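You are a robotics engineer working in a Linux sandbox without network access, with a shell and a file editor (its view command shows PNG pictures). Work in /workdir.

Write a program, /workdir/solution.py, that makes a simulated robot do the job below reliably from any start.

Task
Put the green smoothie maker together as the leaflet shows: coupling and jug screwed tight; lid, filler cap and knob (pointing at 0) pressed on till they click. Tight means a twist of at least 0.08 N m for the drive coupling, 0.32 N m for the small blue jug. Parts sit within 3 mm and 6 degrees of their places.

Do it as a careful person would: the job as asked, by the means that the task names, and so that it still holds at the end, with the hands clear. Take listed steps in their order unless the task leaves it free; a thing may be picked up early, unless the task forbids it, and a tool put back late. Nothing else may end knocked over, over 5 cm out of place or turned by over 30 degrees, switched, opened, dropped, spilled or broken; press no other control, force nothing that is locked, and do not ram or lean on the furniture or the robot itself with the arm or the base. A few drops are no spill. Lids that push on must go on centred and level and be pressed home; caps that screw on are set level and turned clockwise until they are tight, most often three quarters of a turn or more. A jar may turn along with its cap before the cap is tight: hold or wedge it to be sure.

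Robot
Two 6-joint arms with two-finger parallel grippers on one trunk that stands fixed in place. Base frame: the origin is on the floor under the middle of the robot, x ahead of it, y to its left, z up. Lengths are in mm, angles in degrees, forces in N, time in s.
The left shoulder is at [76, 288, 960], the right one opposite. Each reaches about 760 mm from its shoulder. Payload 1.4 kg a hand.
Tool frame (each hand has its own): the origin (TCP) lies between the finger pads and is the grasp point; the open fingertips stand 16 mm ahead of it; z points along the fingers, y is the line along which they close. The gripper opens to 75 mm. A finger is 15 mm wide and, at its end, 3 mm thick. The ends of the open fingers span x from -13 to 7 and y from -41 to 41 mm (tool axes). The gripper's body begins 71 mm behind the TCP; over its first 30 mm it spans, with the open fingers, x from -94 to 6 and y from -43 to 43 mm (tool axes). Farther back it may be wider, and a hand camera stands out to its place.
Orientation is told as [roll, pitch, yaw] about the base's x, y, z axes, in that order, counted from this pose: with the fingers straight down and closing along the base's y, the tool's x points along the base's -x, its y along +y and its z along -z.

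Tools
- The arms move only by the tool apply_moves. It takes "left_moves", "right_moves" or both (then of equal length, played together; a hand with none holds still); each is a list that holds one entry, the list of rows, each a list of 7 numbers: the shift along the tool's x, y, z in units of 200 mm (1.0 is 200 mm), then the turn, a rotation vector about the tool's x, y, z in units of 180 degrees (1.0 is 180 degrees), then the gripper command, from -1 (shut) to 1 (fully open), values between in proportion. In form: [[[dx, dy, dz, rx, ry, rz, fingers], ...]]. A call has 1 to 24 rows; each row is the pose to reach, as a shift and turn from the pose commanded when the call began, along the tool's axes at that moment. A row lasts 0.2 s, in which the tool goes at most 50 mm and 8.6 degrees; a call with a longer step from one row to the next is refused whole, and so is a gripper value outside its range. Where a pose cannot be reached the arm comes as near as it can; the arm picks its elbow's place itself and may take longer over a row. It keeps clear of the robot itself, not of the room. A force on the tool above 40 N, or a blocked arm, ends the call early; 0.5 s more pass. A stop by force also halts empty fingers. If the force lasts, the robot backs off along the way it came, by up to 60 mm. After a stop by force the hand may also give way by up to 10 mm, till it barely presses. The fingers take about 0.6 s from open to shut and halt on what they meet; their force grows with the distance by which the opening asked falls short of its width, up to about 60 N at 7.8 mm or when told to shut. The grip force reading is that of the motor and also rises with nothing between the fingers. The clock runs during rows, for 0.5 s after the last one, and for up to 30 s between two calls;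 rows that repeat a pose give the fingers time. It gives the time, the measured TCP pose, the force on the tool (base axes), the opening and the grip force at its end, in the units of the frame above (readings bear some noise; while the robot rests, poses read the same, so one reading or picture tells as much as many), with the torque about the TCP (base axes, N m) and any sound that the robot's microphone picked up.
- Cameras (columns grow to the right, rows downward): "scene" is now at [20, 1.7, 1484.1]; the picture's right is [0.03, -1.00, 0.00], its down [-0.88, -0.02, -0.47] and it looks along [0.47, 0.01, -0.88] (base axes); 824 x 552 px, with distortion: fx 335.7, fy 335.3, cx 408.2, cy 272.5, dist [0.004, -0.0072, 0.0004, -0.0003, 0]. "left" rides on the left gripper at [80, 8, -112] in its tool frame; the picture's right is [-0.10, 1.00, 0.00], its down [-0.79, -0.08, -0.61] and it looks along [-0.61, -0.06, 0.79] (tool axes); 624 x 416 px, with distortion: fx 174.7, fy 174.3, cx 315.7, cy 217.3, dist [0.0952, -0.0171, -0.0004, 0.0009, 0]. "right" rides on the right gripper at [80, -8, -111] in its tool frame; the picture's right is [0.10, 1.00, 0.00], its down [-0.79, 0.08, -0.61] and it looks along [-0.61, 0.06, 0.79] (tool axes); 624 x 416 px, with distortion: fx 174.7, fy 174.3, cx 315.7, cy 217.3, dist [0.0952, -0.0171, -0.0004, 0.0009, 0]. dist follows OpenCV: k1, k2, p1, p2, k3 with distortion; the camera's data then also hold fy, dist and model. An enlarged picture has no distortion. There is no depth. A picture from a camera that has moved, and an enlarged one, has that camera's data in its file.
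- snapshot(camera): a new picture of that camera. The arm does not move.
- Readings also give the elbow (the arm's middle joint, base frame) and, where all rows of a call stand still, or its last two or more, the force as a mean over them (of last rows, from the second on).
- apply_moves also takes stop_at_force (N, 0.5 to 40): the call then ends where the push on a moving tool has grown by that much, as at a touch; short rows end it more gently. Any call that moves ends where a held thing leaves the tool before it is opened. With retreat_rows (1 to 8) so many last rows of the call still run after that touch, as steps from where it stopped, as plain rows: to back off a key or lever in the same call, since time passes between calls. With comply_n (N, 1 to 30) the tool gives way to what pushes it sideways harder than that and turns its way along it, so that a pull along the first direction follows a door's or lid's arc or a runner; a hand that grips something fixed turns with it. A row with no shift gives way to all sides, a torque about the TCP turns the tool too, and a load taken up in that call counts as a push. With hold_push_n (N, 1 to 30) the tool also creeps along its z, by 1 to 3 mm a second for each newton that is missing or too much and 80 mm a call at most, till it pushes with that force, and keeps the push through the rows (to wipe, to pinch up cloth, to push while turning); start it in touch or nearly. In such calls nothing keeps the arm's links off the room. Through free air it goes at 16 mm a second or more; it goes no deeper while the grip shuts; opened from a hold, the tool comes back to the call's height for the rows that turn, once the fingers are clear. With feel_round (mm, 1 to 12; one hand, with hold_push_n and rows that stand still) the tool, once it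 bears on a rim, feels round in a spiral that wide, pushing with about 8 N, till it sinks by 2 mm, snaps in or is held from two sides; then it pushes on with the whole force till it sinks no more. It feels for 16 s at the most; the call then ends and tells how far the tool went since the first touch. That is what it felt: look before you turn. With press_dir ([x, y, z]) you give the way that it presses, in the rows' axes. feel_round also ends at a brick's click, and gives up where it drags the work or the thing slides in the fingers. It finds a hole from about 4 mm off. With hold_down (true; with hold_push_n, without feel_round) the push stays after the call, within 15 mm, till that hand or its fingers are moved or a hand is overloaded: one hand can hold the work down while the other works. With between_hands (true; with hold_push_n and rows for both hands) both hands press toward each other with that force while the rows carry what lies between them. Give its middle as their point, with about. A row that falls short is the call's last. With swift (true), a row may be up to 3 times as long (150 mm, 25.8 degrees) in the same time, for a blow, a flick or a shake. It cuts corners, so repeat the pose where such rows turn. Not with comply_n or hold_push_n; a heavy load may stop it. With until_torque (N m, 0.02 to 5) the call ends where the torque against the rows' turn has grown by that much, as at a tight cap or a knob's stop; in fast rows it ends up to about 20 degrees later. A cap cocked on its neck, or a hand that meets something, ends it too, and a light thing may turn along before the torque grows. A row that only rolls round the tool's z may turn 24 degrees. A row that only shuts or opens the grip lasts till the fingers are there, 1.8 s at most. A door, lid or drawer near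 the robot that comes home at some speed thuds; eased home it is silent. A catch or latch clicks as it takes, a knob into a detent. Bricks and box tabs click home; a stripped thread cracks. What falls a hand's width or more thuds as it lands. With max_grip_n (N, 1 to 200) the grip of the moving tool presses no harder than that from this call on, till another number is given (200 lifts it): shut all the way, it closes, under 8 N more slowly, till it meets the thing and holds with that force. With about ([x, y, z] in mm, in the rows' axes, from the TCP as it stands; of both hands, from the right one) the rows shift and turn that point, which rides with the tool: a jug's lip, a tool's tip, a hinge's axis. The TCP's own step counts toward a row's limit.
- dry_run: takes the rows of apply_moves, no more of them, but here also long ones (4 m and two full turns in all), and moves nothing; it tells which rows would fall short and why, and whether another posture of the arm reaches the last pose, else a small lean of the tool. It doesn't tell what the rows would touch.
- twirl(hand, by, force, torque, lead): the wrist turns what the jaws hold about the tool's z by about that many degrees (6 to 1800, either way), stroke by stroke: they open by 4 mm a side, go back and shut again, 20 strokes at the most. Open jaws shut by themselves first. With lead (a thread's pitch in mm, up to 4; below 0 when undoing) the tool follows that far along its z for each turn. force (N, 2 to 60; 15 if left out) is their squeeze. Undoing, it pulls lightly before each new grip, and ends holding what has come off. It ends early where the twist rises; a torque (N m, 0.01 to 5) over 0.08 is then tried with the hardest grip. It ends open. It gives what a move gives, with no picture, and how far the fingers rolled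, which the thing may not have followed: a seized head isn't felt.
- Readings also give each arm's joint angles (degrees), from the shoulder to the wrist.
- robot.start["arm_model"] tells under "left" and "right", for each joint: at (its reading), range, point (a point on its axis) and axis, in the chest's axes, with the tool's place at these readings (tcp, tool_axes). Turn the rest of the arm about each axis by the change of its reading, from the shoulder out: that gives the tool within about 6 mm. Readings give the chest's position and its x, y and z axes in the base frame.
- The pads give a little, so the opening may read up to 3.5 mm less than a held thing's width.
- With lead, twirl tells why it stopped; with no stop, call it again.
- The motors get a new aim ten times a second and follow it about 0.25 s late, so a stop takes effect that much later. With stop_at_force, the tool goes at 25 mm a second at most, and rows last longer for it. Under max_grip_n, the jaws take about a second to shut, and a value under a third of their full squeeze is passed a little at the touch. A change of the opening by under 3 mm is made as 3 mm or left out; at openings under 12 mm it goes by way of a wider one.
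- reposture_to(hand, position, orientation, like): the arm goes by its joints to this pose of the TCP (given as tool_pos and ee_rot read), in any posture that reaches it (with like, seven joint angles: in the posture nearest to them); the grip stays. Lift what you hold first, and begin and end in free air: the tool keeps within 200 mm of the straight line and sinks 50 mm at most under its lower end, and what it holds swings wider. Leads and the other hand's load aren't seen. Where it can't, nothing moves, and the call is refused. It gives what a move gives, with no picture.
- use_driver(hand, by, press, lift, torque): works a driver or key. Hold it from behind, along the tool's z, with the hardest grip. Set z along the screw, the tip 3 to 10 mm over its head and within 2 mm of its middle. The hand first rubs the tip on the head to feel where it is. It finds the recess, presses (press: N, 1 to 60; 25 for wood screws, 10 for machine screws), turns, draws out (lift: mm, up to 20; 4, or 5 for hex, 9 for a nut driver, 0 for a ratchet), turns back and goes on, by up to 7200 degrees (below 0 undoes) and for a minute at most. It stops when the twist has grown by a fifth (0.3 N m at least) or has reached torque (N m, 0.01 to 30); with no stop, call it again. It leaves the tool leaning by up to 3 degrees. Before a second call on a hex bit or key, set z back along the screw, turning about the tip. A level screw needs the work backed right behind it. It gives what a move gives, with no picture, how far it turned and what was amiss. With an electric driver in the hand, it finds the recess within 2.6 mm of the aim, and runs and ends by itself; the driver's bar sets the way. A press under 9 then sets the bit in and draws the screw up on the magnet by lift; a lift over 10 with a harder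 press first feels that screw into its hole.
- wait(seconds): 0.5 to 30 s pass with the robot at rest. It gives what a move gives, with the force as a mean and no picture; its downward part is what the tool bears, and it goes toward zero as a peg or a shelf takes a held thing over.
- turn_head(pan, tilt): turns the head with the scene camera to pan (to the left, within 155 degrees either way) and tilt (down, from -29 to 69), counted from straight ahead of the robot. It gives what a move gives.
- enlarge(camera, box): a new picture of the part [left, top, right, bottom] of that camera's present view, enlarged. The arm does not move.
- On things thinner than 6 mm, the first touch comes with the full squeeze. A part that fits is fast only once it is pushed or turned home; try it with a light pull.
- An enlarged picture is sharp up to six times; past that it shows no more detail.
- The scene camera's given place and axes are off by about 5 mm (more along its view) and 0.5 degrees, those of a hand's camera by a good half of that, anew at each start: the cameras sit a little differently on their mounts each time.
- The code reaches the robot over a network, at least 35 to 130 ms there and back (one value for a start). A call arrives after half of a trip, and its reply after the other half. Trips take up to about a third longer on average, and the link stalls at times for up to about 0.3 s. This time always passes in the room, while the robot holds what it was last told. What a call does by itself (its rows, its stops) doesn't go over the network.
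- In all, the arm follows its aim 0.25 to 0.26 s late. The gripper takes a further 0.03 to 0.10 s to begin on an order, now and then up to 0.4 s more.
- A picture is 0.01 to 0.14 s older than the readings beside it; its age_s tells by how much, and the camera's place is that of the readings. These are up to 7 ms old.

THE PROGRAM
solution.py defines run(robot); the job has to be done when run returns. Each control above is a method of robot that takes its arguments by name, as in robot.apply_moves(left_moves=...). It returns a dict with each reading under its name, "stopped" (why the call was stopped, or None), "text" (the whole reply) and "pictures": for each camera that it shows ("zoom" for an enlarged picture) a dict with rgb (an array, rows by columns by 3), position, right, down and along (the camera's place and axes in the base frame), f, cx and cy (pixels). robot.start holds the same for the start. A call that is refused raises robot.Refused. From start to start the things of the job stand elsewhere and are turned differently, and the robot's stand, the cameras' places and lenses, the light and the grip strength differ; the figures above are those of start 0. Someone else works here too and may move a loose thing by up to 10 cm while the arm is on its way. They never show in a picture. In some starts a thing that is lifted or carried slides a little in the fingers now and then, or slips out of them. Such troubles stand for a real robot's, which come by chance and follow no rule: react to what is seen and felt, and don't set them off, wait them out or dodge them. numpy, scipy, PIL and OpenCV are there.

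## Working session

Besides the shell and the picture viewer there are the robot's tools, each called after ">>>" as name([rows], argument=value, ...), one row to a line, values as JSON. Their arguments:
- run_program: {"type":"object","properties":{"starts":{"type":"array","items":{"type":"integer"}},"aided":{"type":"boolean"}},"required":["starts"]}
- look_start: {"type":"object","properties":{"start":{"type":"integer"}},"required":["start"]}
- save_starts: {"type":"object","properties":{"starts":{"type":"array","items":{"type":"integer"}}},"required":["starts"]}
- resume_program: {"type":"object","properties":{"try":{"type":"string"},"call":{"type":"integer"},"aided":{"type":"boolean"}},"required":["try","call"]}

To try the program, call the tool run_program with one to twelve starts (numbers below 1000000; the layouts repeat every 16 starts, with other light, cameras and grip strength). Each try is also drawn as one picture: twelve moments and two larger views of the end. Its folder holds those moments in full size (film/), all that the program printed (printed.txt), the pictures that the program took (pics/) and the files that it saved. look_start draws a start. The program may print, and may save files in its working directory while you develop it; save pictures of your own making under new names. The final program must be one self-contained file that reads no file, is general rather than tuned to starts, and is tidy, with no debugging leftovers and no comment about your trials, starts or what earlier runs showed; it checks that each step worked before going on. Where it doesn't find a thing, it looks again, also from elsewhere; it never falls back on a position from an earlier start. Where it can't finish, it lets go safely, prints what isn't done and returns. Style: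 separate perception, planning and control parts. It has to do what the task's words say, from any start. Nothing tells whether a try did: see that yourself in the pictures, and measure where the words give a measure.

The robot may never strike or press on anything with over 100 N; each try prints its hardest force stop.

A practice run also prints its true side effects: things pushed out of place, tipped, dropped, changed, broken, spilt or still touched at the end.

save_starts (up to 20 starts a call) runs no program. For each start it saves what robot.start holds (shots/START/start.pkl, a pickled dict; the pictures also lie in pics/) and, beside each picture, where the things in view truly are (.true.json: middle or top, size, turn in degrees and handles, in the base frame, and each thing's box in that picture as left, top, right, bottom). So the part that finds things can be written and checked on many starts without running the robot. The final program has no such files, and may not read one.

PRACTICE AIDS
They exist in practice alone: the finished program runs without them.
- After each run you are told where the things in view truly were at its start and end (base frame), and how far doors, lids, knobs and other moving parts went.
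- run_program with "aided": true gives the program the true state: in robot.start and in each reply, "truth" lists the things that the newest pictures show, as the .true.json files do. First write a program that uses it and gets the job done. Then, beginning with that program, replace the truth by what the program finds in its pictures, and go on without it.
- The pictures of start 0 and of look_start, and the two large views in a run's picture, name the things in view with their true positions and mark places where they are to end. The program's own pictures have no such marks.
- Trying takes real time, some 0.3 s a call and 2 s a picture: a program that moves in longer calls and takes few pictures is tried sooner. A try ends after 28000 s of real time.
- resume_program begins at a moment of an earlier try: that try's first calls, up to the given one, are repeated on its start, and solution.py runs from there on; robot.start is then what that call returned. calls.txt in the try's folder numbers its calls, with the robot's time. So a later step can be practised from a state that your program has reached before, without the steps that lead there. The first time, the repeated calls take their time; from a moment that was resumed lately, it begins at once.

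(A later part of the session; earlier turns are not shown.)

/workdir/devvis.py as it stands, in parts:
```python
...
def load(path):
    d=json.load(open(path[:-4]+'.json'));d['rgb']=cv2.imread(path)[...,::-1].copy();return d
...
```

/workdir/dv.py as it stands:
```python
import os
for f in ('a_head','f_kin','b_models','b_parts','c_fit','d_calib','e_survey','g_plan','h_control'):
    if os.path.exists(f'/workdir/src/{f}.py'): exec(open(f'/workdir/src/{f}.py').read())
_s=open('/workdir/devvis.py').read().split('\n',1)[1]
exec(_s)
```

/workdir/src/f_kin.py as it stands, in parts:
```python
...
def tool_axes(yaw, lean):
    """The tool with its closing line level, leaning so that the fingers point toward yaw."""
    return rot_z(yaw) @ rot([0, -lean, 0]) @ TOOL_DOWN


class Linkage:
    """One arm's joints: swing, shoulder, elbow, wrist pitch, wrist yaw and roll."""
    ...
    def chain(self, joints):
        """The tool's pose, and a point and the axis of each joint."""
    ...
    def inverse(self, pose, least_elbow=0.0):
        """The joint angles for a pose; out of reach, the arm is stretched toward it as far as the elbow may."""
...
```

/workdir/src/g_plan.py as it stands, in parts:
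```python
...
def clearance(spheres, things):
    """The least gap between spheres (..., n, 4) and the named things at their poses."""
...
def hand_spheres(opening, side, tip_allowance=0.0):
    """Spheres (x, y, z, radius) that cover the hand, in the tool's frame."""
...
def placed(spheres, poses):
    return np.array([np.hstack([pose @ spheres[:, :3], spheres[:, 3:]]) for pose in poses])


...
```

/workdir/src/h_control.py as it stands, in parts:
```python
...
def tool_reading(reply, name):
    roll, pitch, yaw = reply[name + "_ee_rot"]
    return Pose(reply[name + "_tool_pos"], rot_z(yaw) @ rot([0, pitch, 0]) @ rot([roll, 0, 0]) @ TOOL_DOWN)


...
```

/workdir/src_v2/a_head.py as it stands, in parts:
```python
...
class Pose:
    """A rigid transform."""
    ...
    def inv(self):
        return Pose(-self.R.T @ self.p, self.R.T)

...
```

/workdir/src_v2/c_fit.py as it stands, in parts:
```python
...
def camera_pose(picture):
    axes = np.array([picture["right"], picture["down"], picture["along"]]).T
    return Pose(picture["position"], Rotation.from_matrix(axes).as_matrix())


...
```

```bash
cd /workdir; head -18 runs/020_start5/printed.txt | sed -e 's/  */ /g; s/\[ /[/g' | cut -c1-300; cat > t31.py <<'E'
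from dv import *
np.set_printoptions(precision=0,suppress=True,linewidth=200)
K=Linkage(1)
for yaw,lean,z,x in [(-145,0,762,276),(-145,0,800,268),(-90,0,762,230),(-90,0,800,226),(-45,0,762,213),(0,0,762,173),(-90,20,762,230),(-65,5,762,228),(-145,20,800,226),(-45,-20,762,201),(-45,-20,800,203),(0,-20,762,165),(0,-20,800,177),(-120,10,762,258),(-120,10,800,238)]:
    p=Pose([x,170,z],tool_axes(yaw,lean)); q=K.inverse(p); _,pts,_=K.chain(q); sp=placed(hand_spheres(48,1),[p])[0]
    c=clearance(sp[:,None],{'mounting plate':Pose()}); i=c.argmin()
    print(yaw,lean,z,x,'hand clr %.0f'%c[i],hand_spheres(48,1)[i],'| yaw joint',pts[4],'pitch',pts[3],'swing %.0f'%q[0], 'r %.0f'%np.hypot(*(pts[4]-K.root)[:2]), 'cam', sp[-2][:3])
E
python3 t31.py
```

```text
50 spread [0. 0.1 0.3] joints [37.9 49.2 40.6] mine [37.8 49.4 40.4] cmd [38.7 49.2 39.9]
40 spread [0. 0.3 0.5] joints [43. 39.1 46. ] mine [43. 39. 46.] cmd [43.2 39.2 46. ]
34 spread [0. 0.2 0.1] joints [45.5 33.6 49.1] mine [45.5 33.8 49. ] cmd [45.9 33.2 49.3]
30 spread [0. 0.2 0.2] joints [46.6 32.2 49.8] mine [46.5 32.3 49.7] cmd [47.7 29.2 51.5]
26 spread [0.1 0.2 0.3] joints [49.2 26.1 53.5] mine [49. 26.5 53.3] cmd [49.5 25.2 53.7]
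22 spread [0.1 0.1 0.3] joints [50.6 22.8 55.1] mine [50.5 22.9 55.1] cmd [51.3 21.2 55.9]
18 spread [0. 0.1 0. ] joints [52.9 19.4 57.6] mine [53.3 18.6 58. ] cmd [53.1 17.2 58.1]
50 spread [1.9 0.1 2.6] joints [45.3 51.7 51.5] mine [45.3 51.7 51.4] cmd [46.7 50.3 52.5]
40 spread [0.1 0.1 0.2] joints [51.7 37.7 59.1] mine [51.6 37.9 58.9] cmd [51.2 39.2 58. ]
34 spread [0.1 0.1 0.2] joints [54.4 32.2 62.1] mine [54.5 32.1 62.2] cmd [53.9 33.2 61.3]
30 spread [0.2 0.1 0.2] joints [55.8 29.3 63.6] mine [55.9 29.2 63.7] cmd [55.7 29.2 63.5]
26 spread [0.4 0.4 1.8] joints [60.3 22.9 67.5] mine [60.2 23.1 67.4] cmd [57.5 25.2 65.7]
22 spread [0.1 0.1 0.1] joints [60.5 18.3 69.2] mine [60.8 17.5 69.6] cmd [57.9 21.2 67.3]
18 spread [0. 0.3 0.6] joints [59.7 19.5 68.9] mine [59.9 19.1 69.2] cmd [59.7 18.3 69.5]
left hand would fall short: row 1 (row 1: the arm would meet the robot's body; short by 81.0 mm and 35.0 degrees; no clear posture reaches the last pose from here)
-145 0 762 x 276 clear 26 [-41. 17. 143. 20. 0. 104.] left hand would fall short: row 1 (row 1: the arm would meet the robot's body; short by 22
-145 0 800 x 268 clear 10 [-42. 8. 142. 30. 0. 103.] 
-90 0 762 x 230 clear 29 [-46. 18. 142. 20. 0. 44.] left hand would fall short: row 1 (row 1: the arm would meet the robot's body; short by 17
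-145 0 762 276 hand clr 25 [-78. -32. -88.  19.] | yaw joint [240. 145. 928.] pitch [ 240.  145. 1002.] swing -41 r 238 cam [349. 212. 879.]
-145 0 800 268 hand clr 10 [-78. -32. -88.  19.] | yaw joint [232. 145. 966.] pitch [ 232.  145. 1040.] swing -42 r 232 cam [341. 212. 917.]
-90 0 762 230 hand clr 29 [-78. -32. -88.  19.] | yaw joint [230. 126. 928.] pitch [ 230.  126. 1002.] swing -46 r 243 cam [238. 254. 879.]
-90 0 800 226 hand clr 18 [-78. -32. -88.  19.] | yaw joint [226. 126. 966.] pitch [ 226.  126. 1040.] swing -46 r 240 cam [234. 254. 917.]
-45 0 762 213 hand clr -22 [  84.    8. -117.   24.] | yaw joint [244. 139. 928.] pitch [ 244.  139. 1002.] swing -41 r 245 cam [159. 235. 879.]
0 0 762 173 hand clr -28 [  84.    8. -117.   24.] | yaw joint [217. 170. 928.] pitch [ 217.  170. 1002.] swing -40 r 204 cam [ 89. 178. 879.]
-90 20 762 230 hand clr 22 [-78. -32. -88.  19.] | yaw joint [230. 186. 933.] pitch [ 218.  194. 1006.] swing -34 r 205 cam [238. 289. 843.]
-65 5 762 228 hand clr 15 [  84.    8. -117.   24.] | yaw joint [240. 143. 932.] pitch [ 236.  147. 1005.] swing -41 r 239 cam [196. 258. 871.]
-145 20 800 226 hand clr -3 [-79. -50. -64.  -0.] | yaw joint [239. 179. 971.] pitch [ 247.  174. 1045.] swing -34 r 216 cam [328. 232. 881.]
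-45 -20 762 201 hand clr -2 [  84.    8. -117.   24.] | yaw joint [270. 101. 903.] pitch [289.  83. 973.] swing -43 r 290 cam [179. 203. 901.]
-45 -20 800 203 hand clr 22 [  84.    8. -117.   24.] | yaw joint [272. 101. 941.] pitch [ 291.   83. 1011.] swing -43 r 291 cam [181. 203. 939.]
0 -20 762 165 hand clr -23 [  84.    8. -117.   24.] | yaw joint [263. 170. 903.] pitch [281. 158. 974.] swing -33 r 241 cam [126. 178. 901.]
0 -20 800 177 hand clr 15 [  84.    8. -117.   24.] | yaw joint [275. 170. 941.] pitch [ 294.  159. 1012.] swing -31 r 251 cam [138. 178. 939.]
-120 10 762 258 hand clr 25 [-78. -32. -88.  19.] | yaw joint [251. 157. 933.] pitch [ 250.  158. 1007.] swing -37 r 238 cam [316. 255. 863.]
-120 10 800 238 hand clr 4 [-78. -32. -88.  19.] | yaw joint [231. 157. 971.] pitch [ 229.  159. 1045.] swing -40 r 222 cam [296. 255. 901.]
```

```bash
cd /workdir; python3 - <<'E'
from dv import *
import json,glob,pickle
np.set_printoptions(precision=1,suppress=True,linewidth=200)
K=Linkage(1)
st=pickle.load(open('shots/5/start.pkl','rb')); m=tool_reading(st,'left').inv@camera_pose(st['pictures']['left'])
for n in (42,43,44,47,48,49):
    d=pickle.load(open(glob.glob('runs/019_start5/dbg/%03d*.pkl'%n)[0],'rb')); T=Pose(*d['cam'])@m.inv; print(n,T.p,K.inverse(T))
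fs=sorted(glob.glob('runs/019_start5/pics/*_zoom.json')); print(len(fs),[f.split('/')[-1][:3] for f in fs][30:75])
print(sum('enlarge' in l for l in open('runs/019_start5/calls.txt')))
E
grep -n -E "#(119|121|148|150|153|155|157) " runs/019_start5/log.txt | cut -c1-260
```

```text
42 [508.6 -97.1 852.2] [-43.2  54.6  59.8  27.    8.8  -9.8]
43 [511.1 -94.4 852.2] [-38.3  58.8  50.7  35.8 -15.9  20.9]
44 [511.  -94.3 852.1] [-38.2  58.8  50.8  35.8 -15.9  20.9]
47 [512.3 -93.8 864.5] [-37.9  57.6  50.5  36.4 -16.7  20.8]
48 [510.9 -93.4 861. ] [-38.   57.8  50.7  36.5 -16.7  20.7]
49 [ 517.7 -109.   885. ] [-47.5  52.4  61.5  21.4  28.  -26. ]
230 ['093', '094', '098', '100', '109', '111', '114', '115', '117', '119', '121', '123', '126', '127', '138', '140', '141', '150', '158', '171', '173', '174', '176', '178', '180', '188', '190', '199', '211', '212', '214', '221', '222', '224', '226', '229', '231', '233', '235', '242', '244', '246', '247', '249', '250']
230
155:  #119 t125.6 apply  l rows 3 p[522.7 -88.9 845.1] F[ 0.4 -1.3 -1.3] T[0.0, -0.02, 0.02] w46.2/0 
156:  #121 t126.4 apply  l rows 1 p[525.2 -90.3 848.7] F[ 1.9 -2.2 -0.9] T[0.0, -0.01, 0.01] w46.2/0 
192:  #148 t162.0 apply  l rows 3 p[522.7 -87.1 853.7] F[ 0.6  0.3 -0.4] T[0.0, 0.01, 0.0] w46.2/0 
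193:  #150 t162.9 apply  l rows 1 p[526.1 -89.6 860.5] F[ 1.8 -2.5 -0.3] T[0.02, 0.02, 0.0] w46.2/0 
195:  #153 t164.3 apply  l rows 1 p[525.1 -89.1 857.5] F[ 2.8 -1.8  0. ] T[0.04, 0.02, 0.01] w46.2/0 
199:  #155 t168.0 apply  l rows 13 p[ 537.5 -105.8  893.6] F[-2.9  3.2  1.2] T[0.0, -0.03, -0.05] w46.4/0 
200:  #157 t168.8 apply  l rows 1 p[ 532.4 -100.7  881.5] F[-2.6  4.4 -1.1] T[-0.01, -0.03, -0.03] w46.2/0 
```

```bash
cd /workdir && cat build.sh && wc -l src/*.py && ls && cat src/a_head.py src/f_kin.py
```

```text
#!/bin/bash
# build.sh [extra dev files...] -> solution.py
cd /workdir
cat $(for f in a_head f_kin b_models b_parts c_fit d_calib e_survey g_plan h_control i_hand j_job; do [ -f src/$f.py ] && echo src/$f.py; done) "$@" > solution.py
python3 -c "import solution" && echo built $(wc -l < solution.py)
   99 src/a_head.py
  148 src/b_models.py
   82 src/b_parts.py
  213 src/c_fit.py
  201 src/d_calib.py
   69 src/f_kin.py
  254 src/g_plan.py
  193 src/h_control.py
  322 src/i_hand.py
  145 src/j_job.py
 1726 total
__pycache__
base1.pkl
baseviews.pkl
build.sh
bundle.py
cal12.pkl
cal12b.pkl
dev.py
devvis.py
dv.py
exp1.py
exp2.py
exp3.py
exp4.py
exp5.py
exp6.py
exp_knob.py
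exp_left.py
exp_pull.py
fails.py
glyphs.pkl
harness.py
ik.py
ims_base.pkl
ims_foot.pkl
ims_knob.pkl
kin.py
lg.sh
lv.sh
mont.py
pics
res1.pkl
runs
shapes0.py
shapes1.py
shots
solution.py
src
src_v1
src_v2
start0
t1.py
t10.py
t11.py
t12.py
t13.py
t14.py
t15.py
t16.py
t17.py
t18.py
t19.py
t2.py
t20.py
t21.py
t22.py
t23.py
t24.py
t25.py
t26.py
t27.py
t28.py
t29.py
t3.py
t30.py
t31.py
t4.py
t5.py
t6.py
t7.py
t8.py
t9.py
vis0.py
which.py
"""Puts the smoothie maker together in the leaflet's order.

Lengths are in mm and angles in degrees. The file has these parts: geometry,
part models, perception, planning, control and the job's steps.
"""
import cv2
import numpy as np
from scipy.optimize import least_squares
from scipy.spatial.transform import Rotation

# =============================================================================
# Geometry
# =============================================================================

UP = np.array([0.0, 0.0, 1.0])
TOOL_DOWN = np.diag([-1.0, 1.0, -1.0])


def unit(v):
    v = np.asarray(v, float)
    return v / (np.linalg.norm(v, axis=-1, keepdims=True) + 1e-12)


def wrap(angle, period=360.0):
    return (angle + period / 2) % period - period / 2


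def rot(vector):
    return Rotation.from_rotvec(np.radians(np.asarray(vector, float))).as_matrix()


def rot_vector(matrix):
    return np.degrees(Rotation.from_matrix(matrix).as_rotvec())


def rot_z(angle):
    c, s = np.cos(np.radians(angle)), np.sin(np.radians(angle))
    return np.array([[c, -s, 0], [s, c, 0], [0, 0, 1.0]])


def rot_between(a, b):
    axis = np.cross(a, b)
    return rot(unit(axis) * np.degrees(np.arctan2(np.linalg.norm(axis), np.dot(a, b))))


def heading(angle):
    return rot_z(angle)[:, 0]


def bearing(v):
    return np.degrees(np.arctan2(v[1], v[0]))


class Pose:
    """A rigid transform."""

    def __init__(self, p=(0, 0, 0), R=None):
        self.p = np.array(p, float)
        self.R = np.eye(3) if R is None else np.array(R, float)

    def __matmul__(self, other):
        if isinstance(other, Pose):
            return Pose(self.p + self.R @ other.p, self.R @ other.R)
        return np.asarray(other, float) @ self.R.T + self.p

    @property
    def inv(self):
        return Pose(-self.R.T @ self.p, self.R.T)

    @property
    def yaw(self):
        return bearing(rot_between(self.R[:, 2], UP) @ self.R[:, 0])

    @property
    def tilt(self):
        return np.degrees(np.arccos(np.clip(self.R[2, 2], -1, 1)))

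    def shifted(self, by):
        return Pose(self.p + by, self.R)

    def raised(self, by):
        return self.shifted(UP * by)

    def turned(self, vector, about):
        R = rot(vector)
        return Pose(about + R @ (self.p - about), R @ self.R)

    def toward(self, other, share):
        turn = rot((1 - share) * rot_vector(self.R @ other.R.T))
        return Pose(self.p + share * (other.p - self.p), turn @ other.R)

    def gap(self, other):
        """Distance and angle to another pose."""
        return np.linalg.norm(other.p - self.p), np.linalg.norm(rot_vector(other.R @ self.R.T))


def upright(p, yaw=0.0):
    return Pose(p, rot_z(yaw))



# =============================================================================
# Geometry of the arms
# =============================================================================

JOINT_LOW = np.array([-140.0, -88, 28, -88, -88, -118])
JOINT_HIGH = np.array([140.0, 118, 175, 88, 88, 118])
UPPER_ARM, FOREARM, FOREARM_BEND = 264.0, np.hypot(245, 60), np.arctan2(60, 245)
WRIST, HAND, TCP_OFFSET = 74.0, 166.3, 44.0


def tool_axes(yaw, lean):
    """The tool with its closing line level, leaning so that the fingers point toward yaw."""
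    return rot_z(yaw) @ rot([0, -lean, 0]) @ TOOL_DOWN


class Linkage:
    """One arm's joints: swing, shoulder, elbow, wrist pitch, wrist yaw and roll."""

    def __init__(self, side):
        self.root = np.array([60.0, 300.0 * side, 960.0])

    def chain(self, joints):
        """The tool's pose, and a point and the axis of each joint."""
        swing, shoulder, elbow, pitch, yaw, roll = np.radians(joints)
        out = np.array([np.cos(swing), np.sin(swing), 0])
        side = np.array([-np.sin(swing), np.cos(swing), 0])
        fore = shoulder + elbow - FOREARM_BEND
        dip = shoulder + elbow + pitch - np.pi / 2
        ahead = np.cos(dip) * out - np.sin(dip) * UP
        under = -np.sin(dip) * out - np.cos(dip) * UP
        at_shoulder = self.root + 20 * out
        at_elbow = at_shoulder + UPPER_ARM * (np.sin(shoulder) * out + np.cos(shoulder) * UP)
        at_pitch = at_elbow + FOREARM * (np.sin(fore) * out + np.cos(fore) * UP)
        at_yaw = at_pitch + WRIST * ahead
        z = np.cos(yaw) * ahead + np.sin(yaw) * side
        level = np.cos(yaw) * side - np.sin(yaw) * ahead
        x, y = np.cos(roll) * under + np.sin(roll) * level, np.cos(roll) * level - np.sin(roll) * under
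        pose = Pose(at_yaw + HAND * z + TCP_OFFSET * x, np.array([x, y, z]).T)
        points = np.array([self.root, at_shoulder, at_elbow, at_pitch, at_yaw, at_yaw])
        return pose, points, np.array([UP, side, side, side, -under, z])

    def forward(self, joints):
        return self.chain(joints)[0]

    def jacobian(self, joints, point):
        """Shift of a point in the hand (mm) and turn of the hand, for a radian of each joint."""
        _, points, axes = self.chain(joints)
        return np.vstack([np.cross(axes, point - points).T, axes.T])

    def inverse(self, pose, least_elbow=0.0):
        """The joint angles for a pose; out of reach, the arm is stretched toward it as far as the elbow may."""
        x, z = pose.R[:, 0], pose.R[:, 2]
        wrist = pose.p - HAND * z - TCP_OFFSET * x - self.root
        swing = np.arctan2(wrist[1], wrist[0])
        out = np.array([np.cos(swing), np.sin(swing), 0])
        side = np.array([-np.sin(swing), np.cos(swing), 0])
        yaw = np.arcsin(np.clip(z @ side, -1, 1))
        dip = np.arctan2(-z[2], z @ out)
        r, h = wrist @ out - 20 - WRIST * np.cos(dip), wrist[2] + WRIST * np.sin(dip)
        bend = np.arccos(np.clip((r * r + h * h - UPPER_ARM ** 2 - FOREARM ** 2) / (2 * UPPER_ARM * FOREARM), -1, 1))
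        bend = max(bend, np.radians(least_elbow) - FOREARM_BEND)
        shoulder = np.arctan2(r, h) - np.arctan2(FOREARM * np.sin(bend), UPPER_ARM + FOREARM * np.cos(bend))
        elbow = bend + FOREARM_BEND
        ahead = np.cos(dip) * out - np.sin(dip) * UP
        under = -np.sin(dip) * out - np.cos(dip) * UP
        roll = np.arctan2(x @ (np.cos(yaw) * side - np.sin(yaw) * ahead), x @ under)
        return np.degrees([swing, shoulder, elbow, dip - shoulder - elbow + np.pi / 2, yaw, roll])
```

```bash
cd /workdir && cat src/b_models.py src/b_parts.py
```

```text
# =============================================================================
# Part models. A part's frame has its origin in the middle of its underside.
# =============================================================================


def box_edges(low, high):
    corners = [np.where([i, j, k], high, low) for i in (0, 1) for j in (0, 1) for k in (0, 1)]
    return [(a, b) for n, a in enumerate(corners) for b in corners[n + 1:] if np.count_nonzero(a != b) == 1]


def fillet(r, z, size):
    """Profile points of a rounded upper outer edge."""
    return [(r - size + size * np.cos(a), z - size + size * np.sin(a)) for a in np.radians([0, 30, 60, 90])]


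def rounded_edges(low, high, radius):
    """The edges of a box with rounded edges, as rods that show only toward the outside."""
    middle = np.add(low, high) / 2
    return [(a, b, radius, np.sign(np.round((a + b) / 2 - middle, 3)))
            for a, b in box_edges(np.add(low, radius), np.subtract(high, radius))]


def stroke(points, width):
    """Both borders of a painted line."""
    points = np.array(points, float)
    sides = width / 2 * unit(np.cross(np.diff(points, axis=0), UP))
    return [(a + k * s, b + k * s) for a, b, s in zip(points, points[1:], sides) for k in (-1, 1)]


class Shape:
    """A solid of revolution with boxes and round rods, and the lines that a picture shows of it.

    The profile runs counter-clockwise in the (r, z) plane; a third entry marks an edge that
    shows even where it is no outline. Outlines are used between the heights in `outline`.
    """

    CELL = 0.25

    def __init__(self, profile, boxes=(), cuts=(), rods=(), lines=(), outline=(-1, 999), clear=False, spacing=2.0):
        self.profile = np.array([p[:2] for p in profile], float)
        self.rods = [(np.array(a, float), np.array(b, float), r, unit(rest[0]) if rest else None) for a, b, r, *rest in rods]
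        self.sharp = [len(p) > 2 for p in profile]
        self.boxes = [np.array(b, float) for b in boxes]
        self.cuts = [np.array(b, float) for b in cuts]
        self.lines = [np.array(line, float) for line in lines]
        self.outline, self.clear, self.spacing = outline, clear, spacing
        self.radius, self.height = self.profile.max(axis=0)
        step = np.roll(self.profile, -1, axis=0) - self.profile
        self.normals = unit(step[:, ::-1] * [1, -1])
        section = np.zeros((int(self.height / self.CELL) + 20, int(self.radius / self.CELL) + 10), np.uint8)
        mirrored = np.where(self.profile[:, :1] > 0, self.profile, self.profile - [2, 0])
        cv2.fillPoly(section, [np.round(mirrored / self.CELL + [0, 9]).astype(np.int32)], 1)
        self.distance = self.CELL * (cv2.distanceTransform(1 - section, cv2.DIST_L2, 3) - cv2.distanceTransform(section, cv2.DIST_L2, 3))

    @staticmethod
    def _in_box(points, box, grow):
        return np.all((points > box[0] - grow) & (points < box[1] + grow), axis=-1)

    def contains(self, points, grow):
        rows, cols = self.distance.shape
        r = np.clip(np.hypot(points[..., 0], points[..., 1]) / self.CELL, 0, cols - 1).astype(int)
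        z = np.clip(points[..., 2] / self.CELL + 9.5, 0, rows - 1).astype(int)
        inside = (self.distance[z, r] < grow) & (not self.clear)
        for box in self.cuts:
            inside &= ~self._in_box(points, box, -grow)
        for box in self.boxes:
            inside |= self._in_box(points, box, grow)
        return inside

    def _rims(self, eye):
        for i, (r, z) in enumerate(self.profile):
            if r < 1 or not self.outline[0] <= z <= self.outline[1]:
                continue
            a = np.linspace(0, 2 * np.pi, max(16, int(2 * np.pi * r / self.spacing)), endpoint=False)
            out = np.stack([np.cos(a), np.sin(a), 0 * a], axis=1)
            points = r * out + z * UP
            facing = [np.sum((n[0] * out + n[1] * UP) * (eye - points), axis=1) > 0
                      for n in (self.normals[i - 1], self.normals[i])]
            keep = facing[0] != facing[1]
            if self.sharp[i]:
                keep |= facing[0] | self.clear
            for box in self.cuts:
                keep &= ~self._in_box(points, box, 1.0)
            yield points[keep], np.cross(UP, out[keep])

    def _flanks(self, eye):
        for (r0, z0), (r1, z1), (nr, nz) in zip(self.profile, np.roll(self.profile, -1, axis=0), self.normals):
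            if nr < 0.2 or z0 < self.outline[0] or z1 > self.outline[1]:
                continue
            cosine = (nr * r0 - nz * (eye[2] - z0)) / (nr * np.hypot(eye[0], eye[1]) + 1e-9)
            if abs(cosine) < 1:
                for side in (-1, 1):
                    out = heading(bearing(eye) + side * np.degrees(np.arccos(cosine)))
                    yield r0 * out + z0 * UP, r1 * out + z1 * UP

    def _rod_sides(self, eye):
        for a, b, radius, outward in self.rods:
            across = unit(np.cross(b - a, eye - a))
            for side in (across, -across):
                if outward is None or side @ outward > 0.7:
                    yield a + radius * side, b + radius * side

    def edges(self, eye, marks=False):
        """Points and tangents of the edges that may show from the eye; with marks, those that tell the yaw."""
        parts = [np.zeros((2, 0, 3))] if marks else list(self._rims(eye))
        for a, b in [*(() if marks else self._flanks(eye)), *self._rod_sides(eye), *self.lines]:
            count = int(round(np.linalg.norm(b - a) / self.spacing))
            share = (np.arange(count)[:, None] + 0.5) / max(count, 1)
            parts.append((a + share * (b - a), np.tile(unit(b - a), (count, 1))))
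        return np.vstack([p for p, _ in parts]), np.vstack([t for _, t in parts])


class Stack:
    """Several shapes at fixed poses, taken as one."""

    def __init__(self, members):
        self.members = members
        self.radius = max(shape.radius for shape, _ in members)
        self.height = max(shape.height + pose.p[2] for shape, pose in members)

    def contains(self, points, grow):
        return np.any([shape.contains(pose.inv @ points, grow) for shape, pose in self.members], axis=0)

    def edges(self, eye, marks=False):
        found = [(pose, *shape.edges(pose.inv @ eye, marks)) for shape, pose in self.members]
        return np.vstack([pose @ p for pose, p, _ in found]), np.vstack([t @ pose.R.T for pose, _, t in found])


class Fingers:
    """The gripper as a solid in the tool's frame; it hides what lies behind it."""

    def __init__(self, opening):
        self.half = opening / 2

    def contains(self, points, grow):
        x, y, z = points[..., 0], np.abs(points[..., 1]), points[..., 2]
        back = 16 - z
        finger = (back > -2) & (back < 90) & (x < 9) & (x > -5 - 0.9 * back)
        finger &= (y > self.half - grow / 2) & (y < self.half + 5 + 0.42 * back)
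        return finger | ((z < -68) & (z > -220) & (x < 9) & (x > -97) & (y < 48))


def finger_outlines(opening):
    """The edges of both fingertips as the hand's camera sees them, in the tool's frame."""
    outline = np.array([(7, 19, -38), (7, 7.6, -10.85), (7, 2.9, 16), (7, 0, 16), (-4.7, 0, 16), (-24.1, 0, -8)])
    sides = [(outline + [0, opening / 2, 0]) * [1, side, 1] for side in (-1, 1)]
    return Shape([(0, 0), (0.5, 0), (0, 0.5)], lines=[line for side in sides for line in zip(side, side[1:])], spacing=1.0)


TABLE, TRAY = 740.0, 744.0
COLLAR_FLOOR, COLLAR_TOP, COLLAR_IN, COLLAR_OUT, SLOT = 92.75, 104.0, 36.0, 45.0, 7.75
SHAFT = np.array([94.0, 0.0, 34.5])
FOOT_FLOOR = 19.4
DIGITS = (
    [[(0, 5.1), (-1.7, 4.6), (-2.8, 3.3), (-3.35, 1.2), (-3.35, -1.2), (-2.8, -3.3), (-1.7, -4.6), (0, -5.1), (1.7, -4.6),
      (2.8, -3.3), (3.35, -1.2), (3.35, 1.2), (2.8, 3.3), (1.7, 4.6)],
     [(0, 3.6), (-1.1, 3), (-1.5, 1.2), (-1.5, -1.2), (-1.1, -3), (0, -3.6), (1.1, -3), (1.5, -1.2), (1.5, 1.2), (1.1, 3)]],
    [[(1, 5.05), (-0.8, 5.05), (-3.3, 3.4), (-3.3, 1.9), (-0.85, 3.4), (-0.85, -3.55), (-3.35, -3.55), (-3.35, -5.05),
      (3.35, -5.05), (3.35, -3.55), (1, -3.55)]],
    [[(2, 4.7), (0, 5.1), (-2.2, 4.4), (-3.3, 2.4), (-1.5, 2.2), (-0.9, 3.3), (0.3, 3.6), (1.3, 3.1), (1.5, 2), (0.8, 0.8),
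      (-2.9, -2.9), (-3.45, -3.8), (-3.45, -5.05), (3.45, -5.05), (3.45, -3.55), (-1.3, -3.55), (2.3, -0.1), (3.2, 1.4), (3.2, 3.2)]],
    [[(0, 5.05), (-2.3, 4.3), (-3.3, 2.5), (-1.5, 2.3), (-0.6, 3.5), (1, 3.3), (1.4, 1.8), (0.5, 0.9), (-1, 0.8), (-1, -0.7),
      (1.1, -1), (1.7, -2.2), (1, -3.3), (-0.8, -3.3), (-1.7, -2.1), (-3.5, -2.3), (-2.3, -4.4), (0, -5.05), (2.3, -4.5),
      (3.5, -2.9), (3.3, -1.2), (1.6, 0.1), (3, 1.2), (3.3, 3), (2.2, 4.5)]])


def base_shape():
    """The motor base: x points from the collar to the panel, the slots and the "0" lie along y."""
    lines = []
    for end in (-1, 1):
        for side in (-SLOT, SLOT):
            a, b = (np.array([side, end * np.sqrt(r * r - SLOT * SLOT), COLLAR_TOP]) for r in (COLLAR_IN, COLLAR_OUT))
            down = (COLLAR_FLOOR - COLLAR_TOP) * UP
            lines += [(a, b), (a, a + down), (b, b + down)]
    for number, outlines in enumerate(DIGITS):
        middle = SHAFT + [-0.5, -0.25, 0] + 26.2 * heading(45 * number - 90)
        for outline in outlines:
            points = [middle + [-v, u, 0] for u, v in outline]
            lines += zip(points, points[1:] + points[:1])
    rods = [rod for rod in rounded_edges((50, -44.15, 2.8), (135, 44.15, SHAFT[2]), 6.2) if rod[3][0] >= 0]
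    rods += [(SHAFT, SHAFT + 7.5 * UP, 3), (COLLAR_FLOOR * UP, (COLLAR_FLOOR + 6.3) * UP, 3)]
    profile = [(0, 4), (63, 4), (61, 40), (51, COLLAR_FLOOR - 3), (48, COLLAR_FLOOR), (COLLAR_OUT, COLLAR_FLOOR, 1),
               (COLLAR_OUT, COLLAR_TOP, 1), (COLLAR_IN, COLLAR_TOP, 1), (COLLAR_IN, COLLAR_FLOOR, 1), (0, COLLAR_FLOOR)]
    return Shape(profile, boxes=[[(40, -42.5, 4.5), (133.4, 42.5, 33)]], rods=rods, lines=lines, spacing=1.8,
                 cuts=[[(-SLOT, -50, COLLAR_FLOOR), (SLOT, 50, COLLAR_TOP + 2)]], outline=(COLLAR_FLOOR - 0.1, 999))


LUGS = [[(33, -6.5, 0.4), (45.25, 6.5, 10.1)], [(-45.25, -6.5, 0.4), (-33, 6.5, 10.1)]]
HANDLE = [((57, 0, 131.5), (78, 0, 129.7), 7), ((91.2, 0, 118), (87.2, 0, 74), 7), ((78, 0, 64.8), (52, 0, 55.3), 7)]
JUG_WALL = Shape([(26, 0), (30, 0), (30, 10), (42.4, 29.5), (55, 127), (55, 144), (54.9, 146), (40.4, 29.5), (26, 9)],
                 rods=HANDLE, clear=True, spacing=3, outline=(-1, 145))
JUG_BEAD = Shape([(54 + 1.3 * np.cos(a), 148.5 + 1.3 * np.sin(a)) for a in np.radians(range(-165, 180, 30))], spacing=2.5)
SHAPES = {
    "base": base_shape(),
    "knob": Shape([(0, 0.2), (15.95, 0.2), *fillet(15.95, 18, 3.25), (0, 18)], lines=stroke([(3, 0, 18.3), (15, 0, 18.3)], 3),
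                  spacing=1.2),
    "coupling": Shape([(3.7, 0.3), (14.67, 0.3), (14.67, 9.3, 1), (3.7, 9.3, 1)], spacing=1.2),
    "foot": Shape([(0, 0.4), (34.87, 0.4), (34.87, 31.5, 1), (31.9, 31.5), (30.65, 30.2, 1), (30.65, FOOT_FLOOR, 1), (0, FOOT_FLOOR)],
                  boxes=LUGS, lines=[edge for lug in LUGS for edge in box_edges(*lug)]),
    "ring": Shape([(23, 0.55), (29.5, 0.55), (29.5, 3.45, 1), (23, 3.45, 1)], spacing=1.5),
    "jug": Stack([(JUG_WALL, Pose()), (JUG_BEAD, Pose())]),
    "lid": Shape([(0, 0), (49.5, 0), (49.5, 10.5), (58, 10.5), (58, 15, 1), (26, 15), (26, 30, 1), (20, 30, 1), (18, 28),
                  (18, 10), (0, 10)], spacing=2.5),
    "cap": Shape([(0, 0), (16.5, 0), (16.5, 7.5), (22, 7.5), *fillet(22, 28, 4.5), (0, 28)], spacing=1.5),
}
MARKED = ("base", "knob", "foot", "jug")


class Seat:
    """Where a part ends on its host, and how far above that it first meets the host.

    While it goes in, the camera watches a thing, in the spheres (x, y, z, radius) given after its name. A part with a period fits only at
    turns that are multiples of it; one with a tip goes in leaning by that angle, far side first.
    """

    def __init__(self, host, pose, entry, watch, period=0, tip=0):
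        self.host, self.pose, self.entry, self.watch, self.period, self.tip = host, pose, entry, watch, period, tip


COLLAR = ("base", (0, 0, 100, 52))
SEATS = {
    "knob": Seat("base", upright(SHAFT, -90), 8.3, ("base", (104, 0, 36, 48)), period=360),
    "coupling": Seat("base", upright((COLLAR_FLOOR - 0.5) * UP), 7.8, COLLAR),
    "foot": Seat("base", upright((COLLAR_FLOOR - 0.5) * UP, 90), 11.75, COLLAR, period=180),
    "ring": Seat("foot", upright(FOOT_FLOOR * UP), 12.2, COLLAR, tip=10),
    "jug": Seat("foot", upright((FOOT_FLOOR + 3.6) * UP), 8.6, COLLAR),
    "lid": Seat("jug", upright(139.5 * UP), 10.5, ("jug",)),
    "cap": Seat("lid", upright(22.5 * UP), 7.5, ("lid",)),
}
```

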